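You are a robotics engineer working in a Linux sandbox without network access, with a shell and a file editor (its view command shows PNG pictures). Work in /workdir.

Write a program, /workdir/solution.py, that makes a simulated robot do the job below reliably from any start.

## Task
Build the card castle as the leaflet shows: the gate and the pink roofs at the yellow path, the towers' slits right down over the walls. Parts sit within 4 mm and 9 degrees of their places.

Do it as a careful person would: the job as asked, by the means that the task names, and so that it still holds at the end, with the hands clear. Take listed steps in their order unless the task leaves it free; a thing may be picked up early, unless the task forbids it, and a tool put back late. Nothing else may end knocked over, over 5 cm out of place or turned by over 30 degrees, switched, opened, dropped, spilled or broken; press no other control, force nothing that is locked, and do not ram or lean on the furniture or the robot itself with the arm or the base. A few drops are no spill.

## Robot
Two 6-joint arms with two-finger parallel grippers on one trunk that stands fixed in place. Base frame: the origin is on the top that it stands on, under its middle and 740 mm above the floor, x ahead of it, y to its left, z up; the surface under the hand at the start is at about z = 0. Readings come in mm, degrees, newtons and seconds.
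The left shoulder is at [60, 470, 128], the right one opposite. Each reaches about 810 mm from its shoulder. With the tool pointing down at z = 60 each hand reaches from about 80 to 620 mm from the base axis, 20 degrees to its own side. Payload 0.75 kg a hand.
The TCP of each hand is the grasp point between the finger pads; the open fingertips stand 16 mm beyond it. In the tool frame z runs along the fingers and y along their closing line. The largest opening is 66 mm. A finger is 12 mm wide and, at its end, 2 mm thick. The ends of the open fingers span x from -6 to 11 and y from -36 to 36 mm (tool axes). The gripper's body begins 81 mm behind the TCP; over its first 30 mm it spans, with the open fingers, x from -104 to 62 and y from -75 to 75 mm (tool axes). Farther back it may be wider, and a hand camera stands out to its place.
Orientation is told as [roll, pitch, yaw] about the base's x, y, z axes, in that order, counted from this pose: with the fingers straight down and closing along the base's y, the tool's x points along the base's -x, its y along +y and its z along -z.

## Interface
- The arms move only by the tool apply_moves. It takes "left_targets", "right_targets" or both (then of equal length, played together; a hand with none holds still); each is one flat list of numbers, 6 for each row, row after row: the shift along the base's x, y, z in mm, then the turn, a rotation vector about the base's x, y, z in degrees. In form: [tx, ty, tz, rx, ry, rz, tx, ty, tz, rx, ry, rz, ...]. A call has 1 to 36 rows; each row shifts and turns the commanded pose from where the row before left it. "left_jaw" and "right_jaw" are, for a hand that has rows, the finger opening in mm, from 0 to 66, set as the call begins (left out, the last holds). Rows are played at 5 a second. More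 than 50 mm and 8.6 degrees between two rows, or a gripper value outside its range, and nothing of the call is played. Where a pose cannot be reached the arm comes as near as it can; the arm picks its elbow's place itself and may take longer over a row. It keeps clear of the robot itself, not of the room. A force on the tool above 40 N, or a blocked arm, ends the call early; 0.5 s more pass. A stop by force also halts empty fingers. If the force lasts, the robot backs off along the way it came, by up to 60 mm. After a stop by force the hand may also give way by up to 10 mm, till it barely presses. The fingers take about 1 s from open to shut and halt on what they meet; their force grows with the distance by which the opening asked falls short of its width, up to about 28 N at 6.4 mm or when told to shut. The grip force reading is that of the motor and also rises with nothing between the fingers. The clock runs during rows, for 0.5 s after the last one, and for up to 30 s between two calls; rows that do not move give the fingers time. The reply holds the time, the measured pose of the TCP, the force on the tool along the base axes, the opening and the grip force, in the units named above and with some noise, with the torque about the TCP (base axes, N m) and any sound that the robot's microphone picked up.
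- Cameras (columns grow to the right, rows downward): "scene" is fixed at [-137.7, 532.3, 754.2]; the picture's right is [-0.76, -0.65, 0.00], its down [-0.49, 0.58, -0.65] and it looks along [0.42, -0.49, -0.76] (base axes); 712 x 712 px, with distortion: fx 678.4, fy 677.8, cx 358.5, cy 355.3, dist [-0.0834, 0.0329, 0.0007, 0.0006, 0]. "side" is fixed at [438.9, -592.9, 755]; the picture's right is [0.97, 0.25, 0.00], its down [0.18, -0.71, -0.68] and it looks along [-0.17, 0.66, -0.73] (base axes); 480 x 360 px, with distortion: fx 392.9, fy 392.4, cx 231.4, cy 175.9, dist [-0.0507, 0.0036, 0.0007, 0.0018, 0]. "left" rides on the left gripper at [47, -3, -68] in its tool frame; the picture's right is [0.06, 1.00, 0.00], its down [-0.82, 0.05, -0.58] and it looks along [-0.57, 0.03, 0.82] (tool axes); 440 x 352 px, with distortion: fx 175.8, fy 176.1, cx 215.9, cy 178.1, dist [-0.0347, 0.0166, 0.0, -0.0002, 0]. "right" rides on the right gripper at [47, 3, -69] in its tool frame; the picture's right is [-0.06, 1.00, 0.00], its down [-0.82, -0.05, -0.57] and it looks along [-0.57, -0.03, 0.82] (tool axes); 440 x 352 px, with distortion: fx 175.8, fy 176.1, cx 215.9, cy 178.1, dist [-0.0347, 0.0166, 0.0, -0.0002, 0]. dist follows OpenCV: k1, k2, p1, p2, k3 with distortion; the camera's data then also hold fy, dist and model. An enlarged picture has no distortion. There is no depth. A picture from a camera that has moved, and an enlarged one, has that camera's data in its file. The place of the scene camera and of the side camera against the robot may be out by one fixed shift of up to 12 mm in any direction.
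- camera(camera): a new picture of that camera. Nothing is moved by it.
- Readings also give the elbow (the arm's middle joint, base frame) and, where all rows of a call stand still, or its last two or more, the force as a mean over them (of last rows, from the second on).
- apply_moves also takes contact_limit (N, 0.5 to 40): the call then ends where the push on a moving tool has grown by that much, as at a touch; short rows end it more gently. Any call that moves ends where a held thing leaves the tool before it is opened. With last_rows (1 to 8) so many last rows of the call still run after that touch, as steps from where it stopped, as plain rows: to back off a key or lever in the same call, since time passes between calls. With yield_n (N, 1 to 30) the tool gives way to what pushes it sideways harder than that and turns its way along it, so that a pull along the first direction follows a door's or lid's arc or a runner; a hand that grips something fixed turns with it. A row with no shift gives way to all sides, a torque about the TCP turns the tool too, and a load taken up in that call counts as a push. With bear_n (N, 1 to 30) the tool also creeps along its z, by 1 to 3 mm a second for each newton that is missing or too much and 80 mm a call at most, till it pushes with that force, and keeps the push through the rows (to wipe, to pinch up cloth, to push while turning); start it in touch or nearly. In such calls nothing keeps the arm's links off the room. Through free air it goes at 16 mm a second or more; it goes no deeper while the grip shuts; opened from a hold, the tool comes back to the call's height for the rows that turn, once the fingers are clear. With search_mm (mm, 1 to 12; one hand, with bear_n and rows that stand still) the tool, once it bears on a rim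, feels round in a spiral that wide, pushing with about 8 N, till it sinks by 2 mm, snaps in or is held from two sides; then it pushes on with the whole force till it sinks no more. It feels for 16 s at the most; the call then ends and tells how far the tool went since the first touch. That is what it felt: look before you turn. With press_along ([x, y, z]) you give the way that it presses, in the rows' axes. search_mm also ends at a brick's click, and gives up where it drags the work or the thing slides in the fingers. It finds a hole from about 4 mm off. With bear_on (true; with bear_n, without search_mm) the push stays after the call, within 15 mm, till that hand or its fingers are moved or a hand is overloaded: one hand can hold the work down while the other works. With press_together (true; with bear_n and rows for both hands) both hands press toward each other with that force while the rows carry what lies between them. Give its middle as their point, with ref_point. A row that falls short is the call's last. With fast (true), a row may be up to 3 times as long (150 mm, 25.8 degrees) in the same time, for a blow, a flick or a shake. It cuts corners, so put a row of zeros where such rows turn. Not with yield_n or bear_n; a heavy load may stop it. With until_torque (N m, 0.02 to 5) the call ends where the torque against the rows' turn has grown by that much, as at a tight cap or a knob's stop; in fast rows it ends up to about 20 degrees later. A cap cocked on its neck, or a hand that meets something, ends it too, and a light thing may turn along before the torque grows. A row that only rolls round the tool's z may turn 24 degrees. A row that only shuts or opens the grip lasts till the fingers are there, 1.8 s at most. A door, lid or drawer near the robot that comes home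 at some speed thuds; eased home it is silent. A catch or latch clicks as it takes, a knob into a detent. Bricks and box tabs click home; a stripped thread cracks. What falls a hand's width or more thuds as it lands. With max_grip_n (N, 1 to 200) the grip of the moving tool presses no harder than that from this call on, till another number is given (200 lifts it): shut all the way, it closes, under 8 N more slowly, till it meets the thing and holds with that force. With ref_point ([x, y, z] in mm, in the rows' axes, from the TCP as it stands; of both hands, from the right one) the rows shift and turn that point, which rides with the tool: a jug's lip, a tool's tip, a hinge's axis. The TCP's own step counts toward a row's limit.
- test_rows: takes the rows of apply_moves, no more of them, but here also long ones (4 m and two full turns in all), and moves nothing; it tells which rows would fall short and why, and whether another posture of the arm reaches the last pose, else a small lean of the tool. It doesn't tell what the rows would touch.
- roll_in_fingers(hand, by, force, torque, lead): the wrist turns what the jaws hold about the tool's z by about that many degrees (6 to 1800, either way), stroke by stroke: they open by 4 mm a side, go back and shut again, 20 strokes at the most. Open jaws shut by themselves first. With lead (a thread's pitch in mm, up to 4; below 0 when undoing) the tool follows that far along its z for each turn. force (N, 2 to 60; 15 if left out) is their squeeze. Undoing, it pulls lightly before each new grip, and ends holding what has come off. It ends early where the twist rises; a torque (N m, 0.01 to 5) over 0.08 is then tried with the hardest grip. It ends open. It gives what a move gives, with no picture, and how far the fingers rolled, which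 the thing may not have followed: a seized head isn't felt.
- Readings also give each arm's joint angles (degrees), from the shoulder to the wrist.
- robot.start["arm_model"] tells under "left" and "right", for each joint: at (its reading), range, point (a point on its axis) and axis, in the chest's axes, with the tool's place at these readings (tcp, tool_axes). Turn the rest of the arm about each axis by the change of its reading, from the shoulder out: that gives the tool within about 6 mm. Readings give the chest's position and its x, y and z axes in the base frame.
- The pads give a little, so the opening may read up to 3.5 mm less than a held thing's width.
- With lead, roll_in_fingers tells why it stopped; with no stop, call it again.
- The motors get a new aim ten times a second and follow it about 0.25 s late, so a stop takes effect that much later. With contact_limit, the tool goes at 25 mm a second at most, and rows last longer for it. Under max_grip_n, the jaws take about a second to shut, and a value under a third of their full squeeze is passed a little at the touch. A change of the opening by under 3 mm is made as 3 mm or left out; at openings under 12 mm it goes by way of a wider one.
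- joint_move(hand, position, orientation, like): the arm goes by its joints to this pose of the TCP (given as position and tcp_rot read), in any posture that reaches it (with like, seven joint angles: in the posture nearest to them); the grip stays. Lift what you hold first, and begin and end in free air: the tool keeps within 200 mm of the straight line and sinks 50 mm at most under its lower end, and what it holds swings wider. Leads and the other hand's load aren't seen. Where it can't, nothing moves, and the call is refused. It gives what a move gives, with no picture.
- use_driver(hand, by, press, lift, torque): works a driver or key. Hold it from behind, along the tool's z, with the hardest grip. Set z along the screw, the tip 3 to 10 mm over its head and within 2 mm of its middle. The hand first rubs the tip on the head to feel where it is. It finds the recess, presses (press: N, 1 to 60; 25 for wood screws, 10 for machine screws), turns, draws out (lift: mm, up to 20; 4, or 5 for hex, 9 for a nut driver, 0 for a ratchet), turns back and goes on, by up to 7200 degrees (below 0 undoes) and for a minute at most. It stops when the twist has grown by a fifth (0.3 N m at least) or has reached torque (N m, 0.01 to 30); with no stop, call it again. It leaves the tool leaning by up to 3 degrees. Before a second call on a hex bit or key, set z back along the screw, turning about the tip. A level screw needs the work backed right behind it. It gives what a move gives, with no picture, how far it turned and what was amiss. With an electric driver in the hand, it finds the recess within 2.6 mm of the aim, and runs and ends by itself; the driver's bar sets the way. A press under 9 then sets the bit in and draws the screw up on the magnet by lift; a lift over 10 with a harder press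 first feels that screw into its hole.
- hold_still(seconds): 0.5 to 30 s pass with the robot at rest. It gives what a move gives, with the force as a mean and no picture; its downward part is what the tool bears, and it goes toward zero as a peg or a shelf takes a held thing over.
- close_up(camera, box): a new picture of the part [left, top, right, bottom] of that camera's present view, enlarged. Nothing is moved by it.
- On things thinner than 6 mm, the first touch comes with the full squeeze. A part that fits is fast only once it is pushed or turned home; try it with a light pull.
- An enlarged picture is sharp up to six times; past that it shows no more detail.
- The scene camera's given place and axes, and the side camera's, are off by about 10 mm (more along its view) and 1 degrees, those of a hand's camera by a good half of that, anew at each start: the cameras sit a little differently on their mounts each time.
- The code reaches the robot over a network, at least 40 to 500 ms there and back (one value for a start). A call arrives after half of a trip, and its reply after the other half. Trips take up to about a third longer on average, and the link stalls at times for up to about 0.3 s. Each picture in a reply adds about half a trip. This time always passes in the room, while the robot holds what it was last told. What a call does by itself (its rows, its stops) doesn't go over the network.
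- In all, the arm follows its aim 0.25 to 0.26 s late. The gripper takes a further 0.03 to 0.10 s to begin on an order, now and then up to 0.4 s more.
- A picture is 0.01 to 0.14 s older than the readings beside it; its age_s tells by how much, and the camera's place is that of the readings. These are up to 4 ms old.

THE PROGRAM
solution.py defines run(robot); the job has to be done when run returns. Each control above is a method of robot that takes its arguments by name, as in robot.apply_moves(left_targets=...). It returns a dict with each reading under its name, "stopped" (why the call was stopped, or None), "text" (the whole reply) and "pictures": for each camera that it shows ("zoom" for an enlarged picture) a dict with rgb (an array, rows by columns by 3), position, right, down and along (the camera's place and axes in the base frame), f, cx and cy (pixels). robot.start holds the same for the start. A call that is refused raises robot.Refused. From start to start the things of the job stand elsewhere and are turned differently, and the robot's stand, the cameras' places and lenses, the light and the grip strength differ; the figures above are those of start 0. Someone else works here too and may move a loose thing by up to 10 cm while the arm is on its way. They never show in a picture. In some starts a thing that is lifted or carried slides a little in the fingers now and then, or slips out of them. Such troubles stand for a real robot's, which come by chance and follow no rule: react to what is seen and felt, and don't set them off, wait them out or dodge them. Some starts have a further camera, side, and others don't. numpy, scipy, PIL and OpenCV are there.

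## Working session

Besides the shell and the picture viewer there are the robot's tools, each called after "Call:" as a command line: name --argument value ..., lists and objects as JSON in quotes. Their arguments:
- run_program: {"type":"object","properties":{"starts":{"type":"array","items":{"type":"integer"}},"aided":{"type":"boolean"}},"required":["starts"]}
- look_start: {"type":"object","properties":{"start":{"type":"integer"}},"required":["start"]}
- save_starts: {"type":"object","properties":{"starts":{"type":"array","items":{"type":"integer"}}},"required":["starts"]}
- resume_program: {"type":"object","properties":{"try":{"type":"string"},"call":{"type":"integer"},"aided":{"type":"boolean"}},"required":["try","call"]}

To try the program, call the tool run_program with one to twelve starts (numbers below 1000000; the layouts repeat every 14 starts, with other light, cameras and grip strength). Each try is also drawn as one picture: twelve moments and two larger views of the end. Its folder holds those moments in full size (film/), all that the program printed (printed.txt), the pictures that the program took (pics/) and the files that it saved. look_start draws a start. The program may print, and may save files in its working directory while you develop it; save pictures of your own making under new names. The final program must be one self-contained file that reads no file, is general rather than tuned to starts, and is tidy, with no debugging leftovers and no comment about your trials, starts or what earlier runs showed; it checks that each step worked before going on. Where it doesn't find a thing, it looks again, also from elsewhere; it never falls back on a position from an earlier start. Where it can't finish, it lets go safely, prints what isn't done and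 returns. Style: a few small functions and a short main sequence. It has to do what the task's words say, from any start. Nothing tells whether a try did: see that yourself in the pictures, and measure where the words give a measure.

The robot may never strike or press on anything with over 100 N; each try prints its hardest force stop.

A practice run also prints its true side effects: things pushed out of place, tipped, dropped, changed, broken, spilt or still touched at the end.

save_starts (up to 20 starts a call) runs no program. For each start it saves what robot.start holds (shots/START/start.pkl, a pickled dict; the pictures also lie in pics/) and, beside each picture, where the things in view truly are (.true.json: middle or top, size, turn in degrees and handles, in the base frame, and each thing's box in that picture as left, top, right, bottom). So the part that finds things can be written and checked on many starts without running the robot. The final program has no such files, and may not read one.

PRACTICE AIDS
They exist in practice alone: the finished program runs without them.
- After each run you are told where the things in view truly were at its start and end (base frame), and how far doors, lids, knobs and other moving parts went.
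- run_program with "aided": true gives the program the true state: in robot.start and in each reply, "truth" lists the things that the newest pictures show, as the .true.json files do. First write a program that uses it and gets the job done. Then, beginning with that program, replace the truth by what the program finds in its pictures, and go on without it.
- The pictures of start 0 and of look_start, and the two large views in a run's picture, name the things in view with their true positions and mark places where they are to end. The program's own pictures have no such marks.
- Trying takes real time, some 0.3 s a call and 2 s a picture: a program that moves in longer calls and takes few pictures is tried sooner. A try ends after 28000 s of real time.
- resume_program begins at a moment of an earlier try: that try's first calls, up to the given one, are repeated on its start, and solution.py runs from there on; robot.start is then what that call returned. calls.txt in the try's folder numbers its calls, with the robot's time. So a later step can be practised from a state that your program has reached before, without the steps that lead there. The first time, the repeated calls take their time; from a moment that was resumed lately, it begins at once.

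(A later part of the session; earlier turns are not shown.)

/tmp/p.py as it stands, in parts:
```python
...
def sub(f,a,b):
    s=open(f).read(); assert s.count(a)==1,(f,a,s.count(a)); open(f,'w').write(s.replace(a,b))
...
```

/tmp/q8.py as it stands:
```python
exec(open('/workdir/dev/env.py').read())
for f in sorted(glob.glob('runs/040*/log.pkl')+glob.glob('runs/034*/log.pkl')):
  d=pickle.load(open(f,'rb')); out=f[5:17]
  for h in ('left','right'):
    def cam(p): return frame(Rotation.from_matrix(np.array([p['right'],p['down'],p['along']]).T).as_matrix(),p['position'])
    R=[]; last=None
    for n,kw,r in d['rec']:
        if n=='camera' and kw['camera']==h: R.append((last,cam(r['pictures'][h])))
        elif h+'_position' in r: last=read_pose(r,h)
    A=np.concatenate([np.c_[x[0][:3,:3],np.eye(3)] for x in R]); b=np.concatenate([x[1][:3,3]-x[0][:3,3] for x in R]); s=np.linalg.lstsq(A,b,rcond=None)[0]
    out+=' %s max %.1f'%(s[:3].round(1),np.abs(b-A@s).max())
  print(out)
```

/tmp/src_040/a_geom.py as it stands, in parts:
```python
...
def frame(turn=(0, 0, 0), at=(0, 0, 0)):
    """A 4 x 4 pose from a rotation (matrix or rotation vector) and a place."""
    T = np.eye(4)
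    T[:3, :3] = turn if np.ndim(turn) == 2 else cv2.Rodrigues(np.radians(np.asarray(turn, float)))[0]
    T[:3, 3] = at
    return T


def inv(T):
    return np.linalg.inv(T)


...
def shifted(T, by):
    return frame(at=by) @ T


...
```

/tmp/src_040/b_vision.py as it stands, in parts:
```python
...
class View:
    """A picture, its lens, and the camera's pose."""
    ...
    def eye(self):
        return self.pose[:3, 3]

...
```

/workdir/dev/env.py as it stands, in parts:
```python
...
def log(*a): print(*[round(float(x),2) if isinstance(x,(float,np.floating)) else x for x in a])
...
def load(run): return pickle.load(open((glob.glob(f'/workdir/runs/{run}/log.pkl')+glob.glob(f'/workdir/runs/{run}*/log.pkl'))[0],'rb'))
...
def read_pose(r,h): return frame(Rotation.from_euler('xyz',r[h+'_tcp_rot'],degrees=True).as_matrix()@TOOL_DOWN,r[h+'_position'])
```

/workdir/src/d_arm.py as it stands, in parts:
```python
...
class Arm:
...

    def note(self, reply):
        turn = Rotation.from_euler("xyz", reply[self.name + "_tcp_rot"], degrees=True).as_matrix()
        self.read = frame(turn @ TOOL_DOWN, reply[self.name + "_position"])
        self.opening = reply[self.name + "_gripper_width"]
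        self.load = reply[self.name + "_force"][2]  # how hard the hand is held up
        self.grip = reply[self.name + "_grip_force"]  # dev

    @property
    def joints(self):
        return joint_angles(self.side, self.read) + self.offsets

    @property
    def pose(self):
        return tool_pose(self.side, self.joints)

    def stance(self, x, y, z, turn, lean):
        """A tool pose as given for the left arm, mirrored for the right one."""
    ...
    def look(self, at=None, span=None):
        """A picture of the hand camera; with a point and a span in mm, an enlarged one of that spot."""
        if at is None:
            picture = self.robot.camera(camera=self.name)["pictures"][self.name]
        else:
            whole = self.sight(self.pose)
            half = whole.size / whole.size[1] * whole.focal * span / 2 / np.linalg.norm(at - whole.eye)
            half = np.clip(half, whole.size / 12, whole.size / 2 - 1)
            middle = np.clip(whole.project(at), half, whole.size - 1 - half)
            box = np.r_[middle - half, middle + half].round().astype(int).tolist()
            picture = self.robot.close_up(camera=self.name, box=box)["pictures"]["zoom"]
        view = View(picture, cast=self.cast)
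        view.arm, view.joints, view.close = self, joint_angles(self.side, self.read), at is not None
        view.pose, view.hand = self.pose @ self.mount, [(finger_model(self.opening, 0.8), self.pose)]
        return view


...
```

```bash
cd /workdir; cat src/g_act.py; cat dev/hdr.py dev/x7.py dev/env.py
```

```text
# ---------------------------------------------------------------- moving about and looking closely

PARKED = 325, 280, 280, -122, -27  # a stance: x, y, z, turn and lean


def bulk(arm):
    """Balls that cover the hand and what it holds."""
    held = [np.insert(apply(arm.held, arm.part.kind.coarse), 3, 3.0, axis=1)] if arm.part else []
    return np.concatenate([hand_balls(arm.opening), *held])


def travel(table, arm, goal, **options):
    """Move the hand, with the part that it holds, to the goal by a free way."""
    route = plan_route(arm, goal, table.obstacles(arm.part), bulk(arm))
    if route is None:
        raise Trouble("there is no free way")
    arm.follow(route, **options)


def park(table, arms, but=None):
    """Take the open hands out of the way, to where their cameras see the castle from two corners."""
    for arm in sorted(arms, key=lambda arm: arm.pose[1, 3] * arm.side):
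        goal = arm.stance(*PARKED)
        if arm is not but and np.linalg.norm(gap(arm.pose, goal)[:3]) > 30:
            travel(table, arm, goal, jaw=66)


def refit(table, views, part, doubt, guesses=None, reaches=(14, 8, 4, 3), enough=0.5):
    """Correct a part's pose from pictures, trying guesses till a fit is convincing; whether it was seen."""
    scenery, fit = table.scenery(but=part), Fit(part.pose)
    for guess in [part.pose] if guesses is None else guesses:
        fit = max(fit, fit_model(views, part.kind.solids, guess, doubt, scenery, reaches), key=Fit.merit)
        if fit.share > 0.82:
            break
    log("refit", part.name, gap(part.pose, fit.pose), fit.share, [int(fit.count)], *[shot(view, part.kind.solids, fit.pose, scenery) for view in views])
    seen = fit.share > enough and fit.count > 30
    if seen:
        part.pose = fit.pose
    return seen


def refit_built(table, views, part):
    """Correct the pose of a part in the castle, where a wall may lean either way; whether it was seen."""
    guesses = table.base @ PLACES[part.place] @ part.kind.leans[:1 if table.is_covered(part) else None]
    return refit(table, views, part, [1, 1, 1, 1.5, 1.5, 1.5], guesses, (5, 3), enough=0.35)


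def refit_base(table, view, doubt=(3, 3, 1.5, 0.3, 0.3, 1)):
    """Correct the poses of the base and of all that is built on it; whether it was seen."""
    fit = fit_model([view], BASE, table.base, doubt, table.scenery(base=False), (10, 5, 3))
    log("base", gap(table.base, fit.pose), fit.share, fit.count, shot(view, BASE, fit.pose, table.scenery(base=False)))
    seen = fit.share > 0.5 and fit.count > 40
    if seen:
        table.move_base(fit.pose)
    return seen


def refit_castle(table, view, place):
    """Correct the castle's pose by the base or, at a roof's place, by the tower under it; whether that was seen."""
    if place < 8:
        return refit_base(table, view)
    tower, = table.supports(place)
    known = tower.pose
    seen = refit(table, [view], tower, [3, 3, 2, 0.3, 0.3, 1], reaches=(12, 6, 3))
    change, tower.pose = tower.pose @ inv(known), known
    table.move_base(change @ table.base)
    return seen


def align(table, view):
    """Correct a picture's pose so that it shows the base where that is known to be; whether it shows it."""
    known = table.base
    seen = refit_base(table, view, (6, 6, 4, 1, 1, 1.5))
    view.move(known @ inv(table.base))
    table.move_base(known)
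    return seen


def inspect(table, arms):
    """Look at the castle with both parked hands; whether its uppermost parts sit in their places."""
    park(table, arms)
    views = [arm.look(apply(table.base, 60 * Z), 300) for arm in arms]
    if not any(refit_base(table, view, (6, 6, 4, 1, 1, 1.5)) for view in views):
        return False
    views, built = [view for view in views if align(table, view)], table.built()
    for part in sorted(built, key=lambda part: -part.place):
        seen = refit_built(table, views, part)
        log("   built", part.name, part.place, gap(PLACES[part.place], inv(table.base) @ part.pose), truth_of(part))
        if not table.is_covered(part) and not (seen and table.is_seated(part, part.place)):
            part.place, part.suspect = None, True
    return table.built() == built


def walk_round(table, arms, point, count=3):
    """Enlarged pictures of a point, taken aslant from sides that lie as far apart as can be."""
    obstacles, balls, views, turns = table.obstacles(), hand_balls(66), [], []
    choices = [(arm, turn, pointing(point, turn, -40) @ frame(at=[-15, 0, -150]))
               for arm in arms for turn in range(0, 360, 15)]
    choices = [(arm, turn, pose) for arm, turn, pose in choices
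               if arm.leeway(raised(pose, (0, 60))).min() > 3 and clearance(obstacles, pose[None], balls) > 15]
    for _ in range(count if choices else 0):
        arm, turn, pose = max(choices, key=lambda choice: min([120] + [abs(wrap(choice[1] - done)) for done in turns])
                              + point[1] * choice[0].side / 10)
        park(table, arms, but=arm)
        travel(table, arm, pose)
        views.append(arm.look(point, 170))
        turns.append(turn)
    return views


def study(table, arms, views, part):
    """Look closely at a part that the pictures leave in doubt, and forget it if it isn't there; whether it is."""
    close = walk_round(table, arms, part.middle)
    for view in close if table.is_on_base(part) else []:
        align(table, view)
    views += close
    part.darkness = part.darkness * (not part.suspect)
    before = part.pose  # dev
    fit = confirm(table, close or views_of(views, part.middle), part, np.array([8, 8, 8, 8, 8, 8]))
    log("study", part.name, part.middle.round(), gap(before, fit.pose), fit.share, *[shot(view, part.kind.solids, fit.pose, table.scenery(but=part)) for view in close])
    part.suspect = False
    if fit.share < 0.45 or overlaps(table, part, but=part):
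        table.parts.remove(part)
    return part in table.parts


# ---------------------------------------------------------------- taking a part and putting it down

GRIP = 6  # newtons
JOGS = [(0, 0, 0), (0, 0, 0), (0.9, 0.9, 0), (-0.9, -0.9, 0), (0.9, -0.9, 0), (-0.9, 0.9, 0)]


def settle(arm, held, goal, within):
    """Correct the hand's pose till the point that it carries rests at the goal."""
    for _ in range(8):
        miss = gap(arm.pose @ held, goal)
        if np.hypot(*miss[:2]) < within and abs(miss[2]) < 2 * within:
            return
        arm.glide(goal @ inv(held), 3)


def lower(arm, start, goal):
    """Lower the hand in short steps till it is there or is held up; how far it then is above the goal."""
    way, lags = gap(start, goal), [0.0]
    count = int(-way[2] / 3) + 1
    for share in [*np.arange(1, count + 1) / count, 1, 1]:
        aim = nudged(start, way * share)
        arm.glide(aim, 1.5)
        lags.append(-gap(arm.pose, aim)[2])
        if min(lags[-2:]) > 3.5 or arm.load > 12 or gap(arm.pose, goal)[2] > -0.8:
            break
    return -gap(arm.pose, goal)[2]


def spot(table, arm, part):
    """Correct the pose of a part that lies under the hand."""
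    doubt = np.array([5, 5, 4, 3, 3, 4])
    guesses = [nudged(part.pose, table.rng.normal(0, doubt * size)) for size in np.linspace(0, 1.6, 30)]
    if not refit(table, [arm.look(part.middle, 140)], part, doubt, guesses):
        raise Trouble(f"a {part.name} isn't where it was")


def grip(table, move, force):
    """Come down over the part and shut the fingers on it."""
    arm, part, grasp, grazing = move.arm, move.part, move.grasp, move.manner == "grazing"
    travel(table, arm, shifted(part.pose @ grasp, 55 * Z))
    spot(table, arm, part)
    arm.glide(shifted(part.pose @ grasp, 12 * Z), 8)
    settle(arm, inv(grasp), shifted(part.pose, 12 * Z), 1.5)
    spot(table, arm, part)
    settle(arm, inv(grasp), shifted(part.pose, 10 * Z), 1.5)
    if lower(arm, shifted(part.pose @ grasp, 10 * Z), shifted(part.pose @ grasp, -2 * grazing * Z)) > 3 + 3 * grazing:
        raise Trouble("the fingers met something")
    arm.set_jaw(0, rows=8, max_grip_n=force)
    log("gripped", arm.opening, arm.grip, gap(arm.pose, part.pose @ grasp))
    arm.part, arm.held, arm.width, part.place = part, inv(arm.pose) @ part.pose, move.width, None


def pick(table, move):
    """Take the part and lift it."""
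    grip(table, move, GRIP)
    move.arm.glide(shifted(move.arm.pose, 18 * Z), 3)
    move.arm.glide(shifted(move.arm.pose, 30 * Z), 8)
    check_hold(table, move.arm)


def drag(table, move):
    """Draw the part along without lifting it."""
    grip(table, move, GRIP)
    move.arm.part = None  # it stays on the ground, so there is never anything to put down
    move.arm.glide(move.goal @ move.grasp, 2)
    move.arm.set_jaw(move.width + move.part.kind.spare)
    move.arm.glide(shifted(move.arm.pose, 50 * Z), 5)


def watch(arm):
    """An enlarged picture of the held part's lower end and what is round it."""
    view = arm.look(apply(arm.pose @ arm.held, 0.3 * arm.part.kind.top * Z), 150)
    arm.part.pose = arm.pose @ arm.held
    return view


def is_holding(arm):
    return arm.part is not None and abs(arm.opening - arm.width + 1) < 5


def check_hold(table, arm):
    """See how the part sits in the fingers, where it may have swung or slid."""
    if not is_holding(arm):
        raise Trouble(f"the {arm.part.name} isn't in the fingers")
    view, pivot = watch(arm), frame(at=[3.5, 0, 13])
    guesses = [shifted(arm.pose @ pivot @ frame(swing * Y) @ inv(pivot) @ arm.held, slide * Z)
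               for swing in sorted(range(-60, 61, 6), key=abs) for slide in (0, 6, -6, 12, -12)]
    if not refit(table, [view], arm.part, [3, 3, 3, 4, 4, 4], guesses):
        raise Trouble(f"the {arm.part.name} has slipped")
    if arm.part.kind is TOWER:
        find_slits(table, [view], arm.part)
        refit(table, [view], arm.part, [3, 3, 3, 4, 4, 4])
    arm.held = inv(arm.pose) @ arm.part.pose


def entry_offset(table, place):
    """The shift and turn (base's axes) that bring a place's part over the tops of the parts that it has to meet."""
    offset = np.zeros(6)
    for part in table.supports(place):
        pose, seat = inv(table.base) @ part.pose, PLACES[part.place]
        if part.kind is WALL:
            top = apply(PLACES[place], WALL_SHOULDER * Z)
            offset[:3] += seat[:3, 1] * ((pose[:3, 3] - top) @ pose[:3, 1]) * np.sign(pose[:3, 1] @ seat[:3, 1])
        else:
            offset[:3] += apply(pose, TOWER_TOP * Z) - apply(seat, TOWER_TOP * Z)
    return offset


def vantage(table, arm, near, points):
    """A free pose, not far from another one, from which the hand camera sees the points past the held part."""
    steps = table.rng.normal([0, 0, 40, 0, 0, 0], [50, 50, 25, 12, 12, 12], (600, 6))
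    steps[::3, 3:] *= 2.5
    poses = np.array([nudged(near, step) for step in steps])
    free = (arm.leeway(poses) > 2) & (clearance(table.obstacles(arm.part), poses, bulk(arm)) > 20)

    def merit(pose):
        lens, hand = arm.sight(pose), [(arm.part.kind.solids, pose @ arm.held), (finger_model(arm.opening), pose)]
        hidden = cast_rays(hand, lens.eye, unit(points - lens.eye))[0] >= 0
        return (lens.holds(lens.project(points), 20) & ~hidden).mean() - np.linalg.norm(gap(near, pose) * [1, 1, 1, 4, 4, 4]) / 500

    return max(poses[free][:200], key=merit, default=near)


def size_up(table, arm, place, hover):
    """From beside a place, correct the poses of the castle and of the parts that the held one has to meet."""
    spot = table.base @ PLACES[place]
    travel(table, arm, vantage(table, arm, hover, apply(spot, grid([-20, 10, 40], [-20, 10, 40], [0, arm.part.kind.entry]))))
    arm.part.pose = arm.pose @ arm.held
    if not refit_castle(table, arm.look(), place):
        raise Trouble("the castle isn't where it was")
    view = arm.look(apply(spot, [15, 15, 0.6 * arm.part.kind.entry]), 170)
    refit_castle(table, view, place)
    for part in table.supports(place):
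        refit_built(table, [view], part)


def sink_to(table, arm, place, aim, height):
    """Bring the held part down to a pose on the base, jogging it where it catches; whether it got there."""
    part, sag, free = arm.part, arm.sag, height > arm.part.kind.entry
    for attempt, jog in enumerate(JOGS):
        goal = table.base @ shifted(aim, jog) @ inv(arm.held)
        if any(jog) and not free:
            arm.sag = sag
            arm.glide(shifted(goal, (arm.pose[2, 3] - goal[2, 3] + 3) * Z), 1.5)
        arm.glide(goal, 1.5 if gap(arm.pose, goal)[2] > -10 else 3)
        view = watch(arm)
        refit_castle(table, view, place)
        seen = refit(table, [view], part, [2, 2, 2, 3, 3, 3], raised(part.pose, (0, 4, 8, -4, 12)))
        miss, slide = gap(part.pose, table.base @ aim), gap(arm.pose @ arm.held, part.pose)
        log("  insert", height, miss, round(arm.load))
        if not seen or np.hypot(*slide[3:5]) > 7:
            return False
        free = height - max(miss[2], 0) > part.kind.entry
        if free or np.abs(slide).max() > 2:
            arm.held = inv(arm.pose) @ part.pose
        astray = free and height < part.kind.entry + 5 and np.hypot(*miss[:2]) > 1.5
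        if (miss[2] > (-2 if height else -1.2) and not astray) or (attempt and miss[2] > -2.5):
            return True
    return False


def insert(table, arm, place, seat):
    """Lower the held part into its seat, looking after each step; whether it went in."""
    offset = entry_offset(table, place)
    log("offset", offset[:3] @ seat[:3, :3])
    return all(sink_to(table, arm, place, shifted(nudged(seat, share * offset), height * Z), height)
               for height, share in arm.part.kind.way_in)


def let_go(arm):
    arm.glide(shifted(arm.pose, 1.5 * Z), 0.45, jaw=arm.width + arm.part.kind.spare)
    arm.part = None
    arm.glide(shifted(arm.pose, 15 * Z), 3)
    arm.glide(shifted(arm.pose, 35 * Z), 10)


def build_in(table, arm, place):
    """Carry the held part to its place in the castle and put it in."""
    part, kind, unseen = arm.part, arm.part.kind, False
    for _ in range(6):
        place, seat = easiest_seat(table, arm, place)
        if kind is TOWER or unseen:
            size_up(table, arm, place, shifted(table.base @ seat, (kind.entry + 20) * Z) @ inv(arm.held))
        over = shifted(nudged(seat, entry_offset(table, place)), (kind.entry + 20) * Z)
        travel(table, arm, table.base @ over @ inv(arm.held))
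        check_hold(table, arm)
        if np.abs(gap(part.pose, table.base @ over)[3:]).max() > 5:
            continue
        if not (refit_castle(table, arm.look(), place) or kind is TOWER or unseen):
            unseen = True
        elif insert(table, arm, place, seat):
            part.place = place
            return let_go(arm)
        else:
            arm.glide(shifted(arm.pose, (kind.entry + 20 - gap(table.base @ seat, arm.pose @ arm.held)[2]) * Z), 3)
            check_hold(table, arm)
    raise Trouble(f"the {part.name} doesn't go in")


def set_down(table, arm, goal):
    """Leave the held part on the table."""
    travel(table, arm, shifted(goal, 35 * Z) @ inv(arm.held))
    with contextlib.suppress(Trouble):
        check_hold(table, arm)
    start = shifted(goal, 10 * Z) @ inv(arm.held)
    arm.glide(start, 4)
    lower(arm, start, goal @ inv(arm.held))
    arm.part.pose = goal
    let_go(arm)


def choose_move(table, arms):
    """The most wanted move that an arm can really make."""
    for _ in range(12):
        move = next(filter(None, possible_moves(table, arms)), None)
        if move is None:
            break
        park(table, arms, but=move.arm)
        move.arm.set_jaw(move.width + move.part.kind.spare)
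        barred = [pose for pose in (move.part.pose @ move.grasp, move.goal @ move.grasp) if not move.arm.reaches(pose)]
        if not barred:
            return move
        log("barred", [pose[:3, 3].round() for pose in barred])
        table.refused += barred
    raise Trouble(f"no {table.work_left()[0][0]} can be taken")


def make_move(table, arms):
    """Build the next part in, or first move one that is in the way or lies badly."""
    move = choose_move(table, arms)
    log("== move", move.part.name, move.part.middle.round(), move.place, move.goal[:3, 3].round(), move.arm.name, move.cost, np.degrees(np.arctan2(move.grasp[2, 0], -move.grasp[2, 2])), len(REC))
    move.part.suspect = True
    if move.place is not None:
        pick(table, move)
        build_in(table, move.arm, move.place)
        if not inspect(table, arms):
            raise Trouble("not all that is built sits in its place")
        move.part.suspect = False
        return
    if move.manner == "dragging":
        drag(table, move)
    else:
        pick(table, move)
        set_down(table, move.arm, move.goal)
    move.part.pose, move.part.suspect, move.part.moves = move.goal, False, move.part.moves + 1
    if not study(table, arms, [], move.part):
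        raise Trouble(f"the {move.part.name} didn't stay where it was put")


def free_hand(table, arms, arm):
    """After trouble, put down what the hand still holds, open it and raise it."""
    if is_holding(arm):
        goals, costs = resting_poses(table, arms, arm.part)
        best = easiest_goal(table, arm, goals, costs)
        if best is not None:
            with contextlib.suppress(Trouble):
                set_down(table, arm, goals[best])
    if is_holding(arm):
        height = apply(arm.pose @ arm.held, arm.part.kind.cloud)[:, 2].min()
        lower(arm, arm.pose, shifted(arm.pose, -max(height - 3, 1) * Z))
    arm.set_jaw(min(66, arm.opening + 8), rows=3)
    arm.part = None
    arm.glide(shifted(arm.pose, np.clip(200 - arm.pose[2, 3], 0, 80) * Z), 6)


import pickle, time as _time
np.set_printoptions(suppress=True, precision=2, linewidth=200)
_LOG = open("log.txt", "w")
_T0 = _time.time()
REC, START = [], []


def log(*a):
    print("%5.0f" % (_time.time() - _T0), *[str(round(float(x), 2) if isinstance(x, (float, np.floating)) else x).replace("np.float64", "").replace("array", "") for x in a], file=_LOG, flush=True)


class Spy:
    def __init__(s, robot):
        s.robot, s.start, s.Refused, s.truth = robot, robot.start, robot.Refused, robot.start.get("truth")
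        START.append(dict(robot.start)); SPY.append(s)

    def __getattr__(s, name):
        def call(**kw):
            r = getattr(s.robot, name)(**kw)
            s.truth = r.get("truth") or s.truth
            REC.append((name, kw, r))
            return r
        return call


def dump(**kw):
    pickle.dump(dict(rec=REC, start=START[0], **kw), open("log.pkl", "wb"))


SHOTS, SPY = [], []


def shot(view, solids, pose, others=()):
    names = {id(k.solids): n for n, k in dict(WALL=WALL, TOWER=TOWER, BLUE=BLUE, PINK=PINK).items()}
    names[id(BASE)] = "BASE"; names[id(RACK)] = "RACK"
    SHOTS.append(dict(pic=view.picture, pose=view.pose, hand=view.hand[0][1], opening=view.arm.opening, cast=view.arm.cast.copy(), items=[(names[id(solids)], pose)],
                      others=[(names[id(s)], T) for s, T in others if id(s) in names], truth=SPY[0].truth))
    return "#%d" % (len(SHOTS) - 1)


SURVEYS = []


def snapshot(table, views):
    SURVEYS.append(dict(base=table.base, leaflet=table.leaflet, spots=table.spots, call=len(REC), parts=[(p.kind.name, p.pose, p.gate, p.place, p.suspect) for p in table.parts],
                        clear={v.arm.side: v.arm.clear for v in views}, calib={v.arm.side: (v.arm.offsets, v.arm.mount, v.arm.cast) for v in views},
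                        views=[dict(pic=v.picture, pose=v.pose, hand=v.hand[0][1], opening=66, cast=v.arm.cast.copy(), side=v.arm.side) for v in views],
                        truth=[t for _, _, r in REC[-45:] for t in r.get("truth") or []]))
    return len(SURVEYS) - 1


def truth_of(part):
    T = [t for t in SPY[0].truth or [] if part.name.split()[0] in t["name"] and ("roof" in t["name"]) == ("roof" in part.name) and "board" not in t["name"]]
    if T:
        t = min(T, key=lambda t: np.linalg.norm(t["centre"] - part.middle))
        return t["centre"], t["yaw"], t["tilt"]


def drop_on_way(table, arm, goal, rng, share):
    balls = np.r_[hand_balls(arm.opening), np.insert(apply(arm.held, arm.part.kind.coarse), 3, 3.0, axis=1)]
    route = [arm.joints, *plan_route(arm, goal, table.obstacles(arm.part), balls)]
    dense = np.concatenate([np.linspace(a, b, int(np.abs(a - b).max() / 4) + 2)[1:] for a, b in zip(route, route[1:])])
    way = np.r_[0, np.cumsum(np.linalg.norm(np.diff(tool_pose(arm.side, dense)[:, :3, 3], axis=0), axis=1))]
    k = min(np.searchsorted(way, share * way[-1]), len(dense) - 1)
    arm.follow(dense[:k + 1])
    part = arm.part
    where = apply(arm.pose @ arm.held, part.kind.top / 2 * Z)
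    log("DROP", part.name, where, share)
    arm.follow([*dense[k:k + 3], dense[min(k + 2, len(dense) - 1)]], jaw=min(66, arm.opening + 14))
    arm.set_jaw(min(66, arm.opening + 14), rows=2)
    arm.part = None
    return where


def _drops(robot):
    table, arms = Table(), [Arm(robot, name) for name in ("left", "right")]
    take_stock(table, arms, get_bearings(table, arms))
    rng = np.random.default_rng(int(abs(table.base[0, 3]) * 1000))
    for _ in range(rng.choice([0, 1, 1, 2, 2])):
        make_move(table, arms)
    todo = [p for p in table.loose() if p.kind is WALL]
    for kind, n in ((TOWER, 1), (BLUE, 1), (PINK, 1)):
        todo += [p for p in table.of_kind(kind) if p.tilt < 30][:n]
    places = []
    for n, part in enumerate(todo):
        try:
            free = [p for p in STEPS["wall" if part.kind is WALL else part.name] if p not in [q.place for q in table.parts]]
            move = plan_move(table, arms, part, table.seats(part.kind, rng.choice(free)))
            if move is None:
                continue
            park(table, arms, but=move.arm)
            move.arm.set_jaw(move.width + move.part.kind.spare); pick(table, move)
            share = [rng.uniform(0.85, 1), rng.uniform(0.25, 0.6), rng.uniform(0, 0.2), rng.uniform(0.3, 0.8)][n] if part.kind is WALL else rng.uniform(0.1, 0.8)
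            where = drop_on_way(table, move.arm, shifted(move.goal, (part.kind.entry + 15) * Z) @ move.grasp, rng, share)
            places.append((part.name, where))
            table.parts.remove(part)
            free_hand(table, arms, move.arm)
        except (Trouble, robot.Refused) as trouble:
            log("!! TROUBLE", trouble)
            for arm in arms:
                with contextlib.suppress(Trouble, robot.Refused):
                    free_hand(table, arms, arm)
    log("survey", snapshot(table, look_again(table, arms)))
    SURVEYS[-1]["drops"] = places
    for name, where in places:
        if name in ("wall", "gate"):
            T = [t for t in SURVEYS[-1]["truth"] if t["name"].endswith("wall") or "gate" in t["name"]]
            t = min(T, key=lambda t: np.linalg.norm((t["centre"] - where)[:2]))
            try:
                log("close", t["centre"], *[shot(view, WALL.solids, frame(at=t["centre"]), table.scenery()) for view in walk_round(table, arms, np.array(t["centre"]))])
            except Trouble as trouble:
                log("!! TROUBLE", trouble)


_run = _drops
import sys,glob,pickle,time
sys.path.insert(0,'/workdir/dev')
for f in sorted(glob.glob('/workdir/src/*.py')): exec(compile(open(f).read(),f,'exec'))
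import plot as PL
np.set_printoptions(suppress=True,precision=2,linewidth=190)
def log(*a): print(*[round(float(x),2) if isinstance(x,(float,np.floating)) else x for x in a])
def note(*a,**k): pass
def load(run): return pickle.load(open((glob.glob(f'/workdir/runs/{run}/log.pkl')+glob.glob(f'/workdir/runs/{run}*/log.pkl'))[0],'rb'))
class Replay:
    class Refused(Exception): pass
    def __init__(s,d,start): s.rec,s.k,s.start=d['rec'],0,start
    def __getattr__(s,name):
        def call(**kw):
            n,_,r=s.rec[s.k]; s.k+=1; assert n==name,(n,name,s.k); return r
        return call
def draw(view,rgb,items,scale=2,others=(),col=(255,0,0),im=None):
    if im is None: im=cv2.resize(rgb,None,fx=scale,fy=scale,interpolation=cv2.INTER_CUBIC)
    for solids,pose in items:
        P,out,i,o=outline(view,solids,pose,others)
        if len(P):
            for u in (view.project(apply(pose,P))+.5)*scale-.5: cv2.circle(im,(int(round(u[0]*16)),int(round(u[1]*16))),12,col,-1,cv2.LINE_AA,4)
    return im
def sview(s,arm=None):
    v=View(s['pic'],s['pose'],s['cast']); v.hand=[(finger_model(s['opening'],.8),s['hand'])]; v.close=False; v.arm=arm; return v
class FArm: pass
def restore(d,k):
    s=d['surveys'][k]; A={}
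    for side,c in s['clear'].items():
        A[side]=FArm(); A[side].clear=c; A[side].side=side; A[side].offsets,A[side].mount,A[side].cast=s['calib'][side]; A[side].opening=66
    tb=Table(); tb.base,tb.leaflet,tb.spots=s['base'],s['leaflet'],s['spots']
    for n,p,g,pl,su in s['parts']:
        q=Part({k.name:k for k in KINDS}[n],p); q.gate,q.place,q.suspect=g,pl,su; tb.parts.append(q)
    return tb,[sview(v,A[v['side']]) for v in s['views']],A,s['truth']
def read_pose(r,h): return frame(Rotation.from_euler('xyz',r[h+'_tcp_rot'],degrees=True).as_matrix()@TOOL_DOWN,r[h+'_position'])
```

```bash
cd /workdir; diff -r src /tmp/src_040; python3 /tmp/q8.py; python3 /tmp/q7.py 040_start11 | cut -c1-220
```

```text
diff -r src/d_arm.py /tmp/src_040/d_arm.py
74c74,75
<         self.told_mount = self.mount = inv(self.read) @ self.camera.pose
---
>         self.told_mount = self.mount = frame((inv(self.read) @ self.camera.pose)[:3, :3], [47, -2.8 * self.side, -68.5])
>         self.bias = self.camera.eye - (self.read @ self.mount)[:3, 3]  # of the places that its pictures are told at
182a184
>         self.read = shifted(view.pose, -self.bias) @ inv(self.told_mount)
diff -r src/f_plan.py /tmp/src_040/f_plan.py
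320c320
<     goals = np.array([shifted(part.pose, step + 1.5 * Z) for step in steps])
---
>     goals = np.array([shifted(part.pose, step + 3 * Z) for step in steps])
diff -r src/g_act.py /tmp/src_040/g_act.py
191c191
<     grip(table, move, GRIP)
---
>     grip(table, move, GRIP / 2)
034_start10/ [ 47.1  -2.9 -68.7] max 2.2 [ 47.    2.8 -68.6] max 0.8
034_start11/ [ 47.   -2.8 -68.6] max 0.5 [ 45.7   2.7 -66.4] max 0.8
034_start12/ [ 47.1  -2.8 -68.7] max 2.5 [ 47.1   2.9 -68.6] max 1.7
034_start17/ [ 47.1  -2.9 -68.6] max 2.0 [ 47.1   2.8 -68.5] max 1.5
034_start3/l [ 47.   -2.9 -68.8] max 2.7 [ 47.1   2.8 -68.5] max 2.8
034_start4/l [ 47.1  -2.9 -68.6] max 2.6 [ 47.1   2.8 -68.4] max 0.7
034_start5/l [ 47.2  -2.8 -68.4] max 0.9 [ 47.1   2.8 -68.7] max 2.4
034_start6/l [ 47.   -2.8 -68.4] max 0.5 [ 48.4   2.9 -67.8] max 2.8
040_start11/ [ 47.1  -2.9 -68.7] max 0.6 [ 45.7   2.8 -66.5] max 1.6
040_start16/ [ 47.1  -2.8 -68.7] max 2.2 [ 47.    2.8 -68.6] max 0.7
040_start21/ [ 47.1  -2.9 -68.5] max 1.0 [ 47.1   2.8 -68.6] max 1.3
040_start24/ [ 47.1  -2.8 -68.5] max 2.5 [ 47.1   2.8 -68.3] max 0.8
040_start25/ [ 47.1  -2.8 -68.6] max 0.8 [ 47.1   2.8 -68.5] max 1.9
040_start39/ [ 47.1  -2.8 -68.9] max 0.7 [ 47.1   2.8 -68.5] max 0.6
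040_start11 left 37 bias [-0.86 -0.58  0.36] fit [ 47.06  -2.85 -68.66  -0.77  -0.59   0.04] res 0.18 
   gap mean [ 0.09  0.1  -0.19  0.05  0.01 -0.04] std [0.2  0.21 0.22 0.07 0.07 0.05]
   zoom mean [ 0.04  0.16 -0.24  0.09  0.03 -0.09] std [0.17 0.18 0.26 0.06 0.06 0.05]
040_start11 right 45 bias [ 1.84  0.54 -1.84] fit [ 45.73   2.76 -66.52   0.5    0.67   0.17] res 0.26 
   gap mean [-2.01  0.77  0.44  0.07 -0.08 -0.  ] std [1.21 0.88 0.47 0.08 0.08 0.05]
   zoom mean [-2.81  1.27  1.19  0.11 -0.13 -0.04] std [0.87 0.79 0.42 0.08 0.05 0.04]
['stopped', 'text', 'taken', 'truth', 'pictures']
```

```bash
cd /workdir; cat > /tmp/q9.py <<'E'
exec(open('/workdir/dev/env.py').read())
for f in sorted(glob.glob('runs/040*/log.pkl'))[:6]:
  d=pickle.load(open(f,'rb')); print(f)
  for h in ('left','right'):
    def cam(p): return frame(Rotation.from_matrix(np.array([p['right'],p['down'],p['along']]).T).as_matrix(),p['position'])
    R=[]; last=None
    for i,(n,kw,r) in enumerate(d['rec']):
        if n in('camera','close_up') and kw['camera']==h: R.append((last,cam(r['pictures'][h if n=='camera' else 'zoom']),n,i,r['pictures'][h if n=='camera' else 'zoom'].get('age_s'),lk))
        elif h+'_position' in r:
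            last=read_pose(r,h)
            if h+'_targets' in kw: lk=np.array(kw[h+'_targets']).reshape(-1,6)
    A=np.concatenate([np.c_[x[0][:3,:3],np.eye(3)] for x in R]); b=np.concatenate([x[1][:3,3]-x[0][:3,3] for x in R]); s=np.linalg.lstsq(A,b,rcond=None)[0]
    res=(b-A@s).reshape(-1,3); nr=np.linalg.norm(res,axis=1)
    print(h,len(R),s.round(1),'pct',np.percentile(nr,[50,90,99]).round(2))
    for x,r_,n_ in zip(R,res,nr):
        if n_>0.9: print('    ',x[2],x[3],x[4],r_.round(1),len(x[5]),np.linalg.norm(x[5][-3:,:3],axis=1).round(0))
E
python3 /tmp/q9.py
```

```text
runs/040_start11/log.pkl
left 146 [ 47.1  -2.8 -68.5  -0.8  -0.6   0.2] pct [0.25 0.44 0.91]
     close_up 145 0.05 [-0.1  0.1 -1.1] 4 [1. 1. 1.]
     close_up 752 0.02 [-0.   0.1 -1.3] 5 [2. 2. 2.]
right 253 [ 45.7   2.8 -66.5   0.5   0.7   0.3] pct [0.24 0.44 0.77]
     camera 432 0.039 [-0.1 -0.1 -1. ] 7 [ 0. 24. 20.]
     camera 460 0.049 [-0.9 -0.2 -1.7] 8 [ 0. 23. 20.]
     camera 504 0.031 [ 0.1  0.2 -0.9] 8 [ 0. 28. 20.]
runs/040_start16/log.pkl
left 159 [ 47.   -2.8 -68.5   0.5  -0.6   0.2] pct [0.27 0.45 1.98]
     camera 184 0.014 [-0.3  0.2 -1.7] 15 [20. 20. 20.]
     close_up 247 0.036 [-0.2  0.7 -0.9] 11 [33. 33.  0.]
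     camera 260 0.018 [ 0.4 -0.1 -1.1] 18 [ 0. 24. 20.]
     camera 344 0.027 [-0.2 -0.2 -2.4] 7 [ 0. 24. 20.]
     camera 466 0.032 [-0.4  0.8 -2.1] 7 [ 0. 23. 20.]
right 158 [ 47.    2.9 -68.5  -0.6   0.4   0.2] pct [0.27 0.46 0.96]
     close_up 623 0.019 [-0.2 -0.2 -1.2] 4 [4. 2. 2.]
     close_up 662 0.034 [-1.5  0.8 -0.1] 6 [1. 1. 1.]
runs/040_start21/log.pkl
left 168 [ 47.1  -2.8 -68.5   0.7  -0.7   0.2] pct [0.33 0.62 1.34]
     close_up 507 0.084 [-0.   0.4 -1.2] 19 [20. 20. 20.]
     close_up 518 0.081 [-0.1  0.6 -1.3] 2 [20. 20.]
     close_up 538 0.101 [-0.2  0.   1. ] 4 [8. 8. 8.]
     camera 582 0.088 [-0.2  0.5 -1. ] 8 [ 0. 29. 25.]
     close_up 590 0.101 [-0.2  0.8 -1.3] 3 [3. 2. 2.]
     close_up 678 0.095 [ 0.1  0.2 -1. ] 19 [ 0. 23. 20.]
     camera 679 0.108 [ 0.1  0.2 -1.1] 19 [ 0. 23. 20.]
     close_up 706 0.099 [-0.4 -0.6 -1.1] 6 [8. 8. 8.]
right 137 [ 47.1   2.8 -68.5  -0.8   0.5   0.2] pct [0.29 0.58 1.91]
     close_up 175 0.095 [ 0.1 -0.5 -1. ] 11 [ 0. 24. 20.]
     camera 176 0.085 [ 0.1 -0.6 -1.3] 11 [ 0. 24. 20.]
     close_up 288 0.092 [-0.3  0.1  1.2] 4 [8. 8. 8.]
     close_up 320 0.075 [-0.1 -0.4 -1.6] 5 [1. 1. 1.]
     close_up 451 0.105 [-1.1  0.4  0.4] 2 [2. 1.]
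     close_up 473 0.084 [ 0.   0.2 -2.1] 5 [2. 2. 2.]
     close_up 481 0.103 [-1.8  0.6 -1.5] 1 [3.]
runs/040_start24/log.pkl
left 174 [ 47.1  -2.8 -68.4   0.7  -0.    0.2] pct [0.3  0.56 1.  ]
     camera 177 0.04 [-0.3  0.3 -2.6] 13 [ 0. 23. 20.]
     close_up 391 0.042 [0.3 0.  1.2] 4 [8. 8. 8.]
     close_up 452 0.046 [ 0.1 -0.3  0.9] 4 [8. 8. 8.]
right 119 [ 47.1   2.8 -68.4  -0.6  -0.2   0.2] pct [0.32 0.59 1.  ]
     close_up 350 0.037 [-0.3 -0.1 -1. ] 2 [2. 1.]
     close_up 358 0.037 [-0.1  0.1 -1. ] 6 [1. 1. 1.]
     camera 661 0.051 [ 0.3 -0.3 -0.9] 16 [ 0. 23. 20.]
     close_up 696 0.03 [0.6 0.1 0.7] 4 [8. 8. 8.]
runs/040_start25/log.pkl
left 153 [ 47.1  -2.8 -68.5  -0.3   0.8   0.2] pct [0.3  0.55 0.79]
     close_up 321 0.046 [-0.6 -0.2 -1. ] 4 [1. 1. 1.]
right 184 [ 47.1   2.8 -68.4   0.4  -0.6   0.2] pct [0.29 0.69 1.32]
     close_up 375 0.033 [-0.1 -0.4  1. ] 4 [8. 8. 8.]
     close_up 440 0.035 [-0.4  0.5 -1. ] 7 [ 0. 24. 20.]
     camera 441 0.049 [-0.4  0.5 -1.2] 7 [ 0. 24. 20.]
     camera 467 0.03 [ 0.2 -0.5 -2. ] 7 [ 0. 24. 20.]
     close_up 583 0.031 [ 0.4 -0.2  1. ] 4 [7. 7. 7.]
     close_up 711 0.041 [ 0.5 -0.5 -0.5] 6 [8. 8. 8.]
     close_up 755 0.034 [ 0.   0.1 -1. ] 22 [20. 20. 20.]
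     camera 756 0.041 [ 0.   0.  -1.2] 22 [20. 20. 20.]
     close_up 766 0.045 [-0.2 -0.1 -1.3] 3 [7. 4. 3.]
     close_up 770 0.027 [ 0.9 -0.1 -0.2] 1 [1.]
     close_up 855 0.026 [-0.3  0.1 -0.9] 3 [1. 1. 1.]
runs/040_start39/log.pkl
left 136 [ 47.   -2.8 -68.6   0.9   0.3   0.1] pct [0.26 0.48 0.85]
     close_up 318 0.086 [ 0.2 -0.8 -1.1] 3 [2. 1. 1.]
right 147 [ 47.1   2.8 -68.5  -0.8  -0.5   0.2] pct [0.28 0.45 0.91]
     camera 361 0.112 [ 0.4 -0.5 -0.6] 5 [22. 21.  0.]
     close_up 597 0.109 [ 0.1 -0.2  0.9] 4 [8. 8. 8.]
     close_up 619 0.112 [ 0.2  0.6 -0.9] 15 [ 0. 21. 20.]
```

```bash
cd /workdir; cat > /tmp/e.py <<'E'
exec(open('/tmp/p.py').read())
sub('src/d_arm.py','''        self.told_mount = self.mount = inv(self.read) @ self.camera.pose
''','''        self.told_mount = self.mount = inv(self.read) @ self.camera.pose
        self.lens_places = []  # where each picture was told to be from, against the reading before it
''')
sub('src/d_arm.py','''    @property
    def joints(self):''','''    def note_picture(self, view):
        """Take the reading from a picture's place: the arm may have settled since its last reply."""
        self.lens_places.append((np.c_[self.read[:3, :3], np.eye(3)], view.eye - self.read[:3, 3]))
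        on_tool, bias = np.linalg.lstsq(*map(np.concatenate, zip(*self.lens_places)), rcond=1e-3)[0].reshape(2, 3)
        self.read = shifted(view.pose, -bias) @ inv(frame(self.told_mount[:3, :3], on_tool))

    @property
    def joints(self):''')
sub('src/d_arm.py','''        view = View(picture, cast=self.cast)
''','''        view = View(picture, cast=self.cast)
        self.note_picture(view)
''')
E
python3 /tmp/e.py; cat /tmp/p.py; dev/mk.sh dev/x6.py; cat dev/lg.sh
```

```text
import re
def sub(f,a,b):
    s=open(f).read(); assert s.count(a)==1,(f,a,s.count(a)); open(f,'w').write(s.replace(a,b))
def block(f,start,end,new):
    s=open(f).read(); i=s.index(start); j=s.index(end,i+1) if end else len(s); open(f,'w').write(s[:i]+new+s[j:])
1964 solution.py
#!/bin/bash
# short view of a run's log
for r in "$@"; do for d in /workdir/runs/$r*; do echo "### $d"; grep -E "== move|!!|study|doors|Error|File |costs|base again|calibration|fingers|${PAT:-zzzz}" $d/log.txt | cut -c1-${W:-150}; tail -1 $d/log.txt | cut -c1-100; done; done
```

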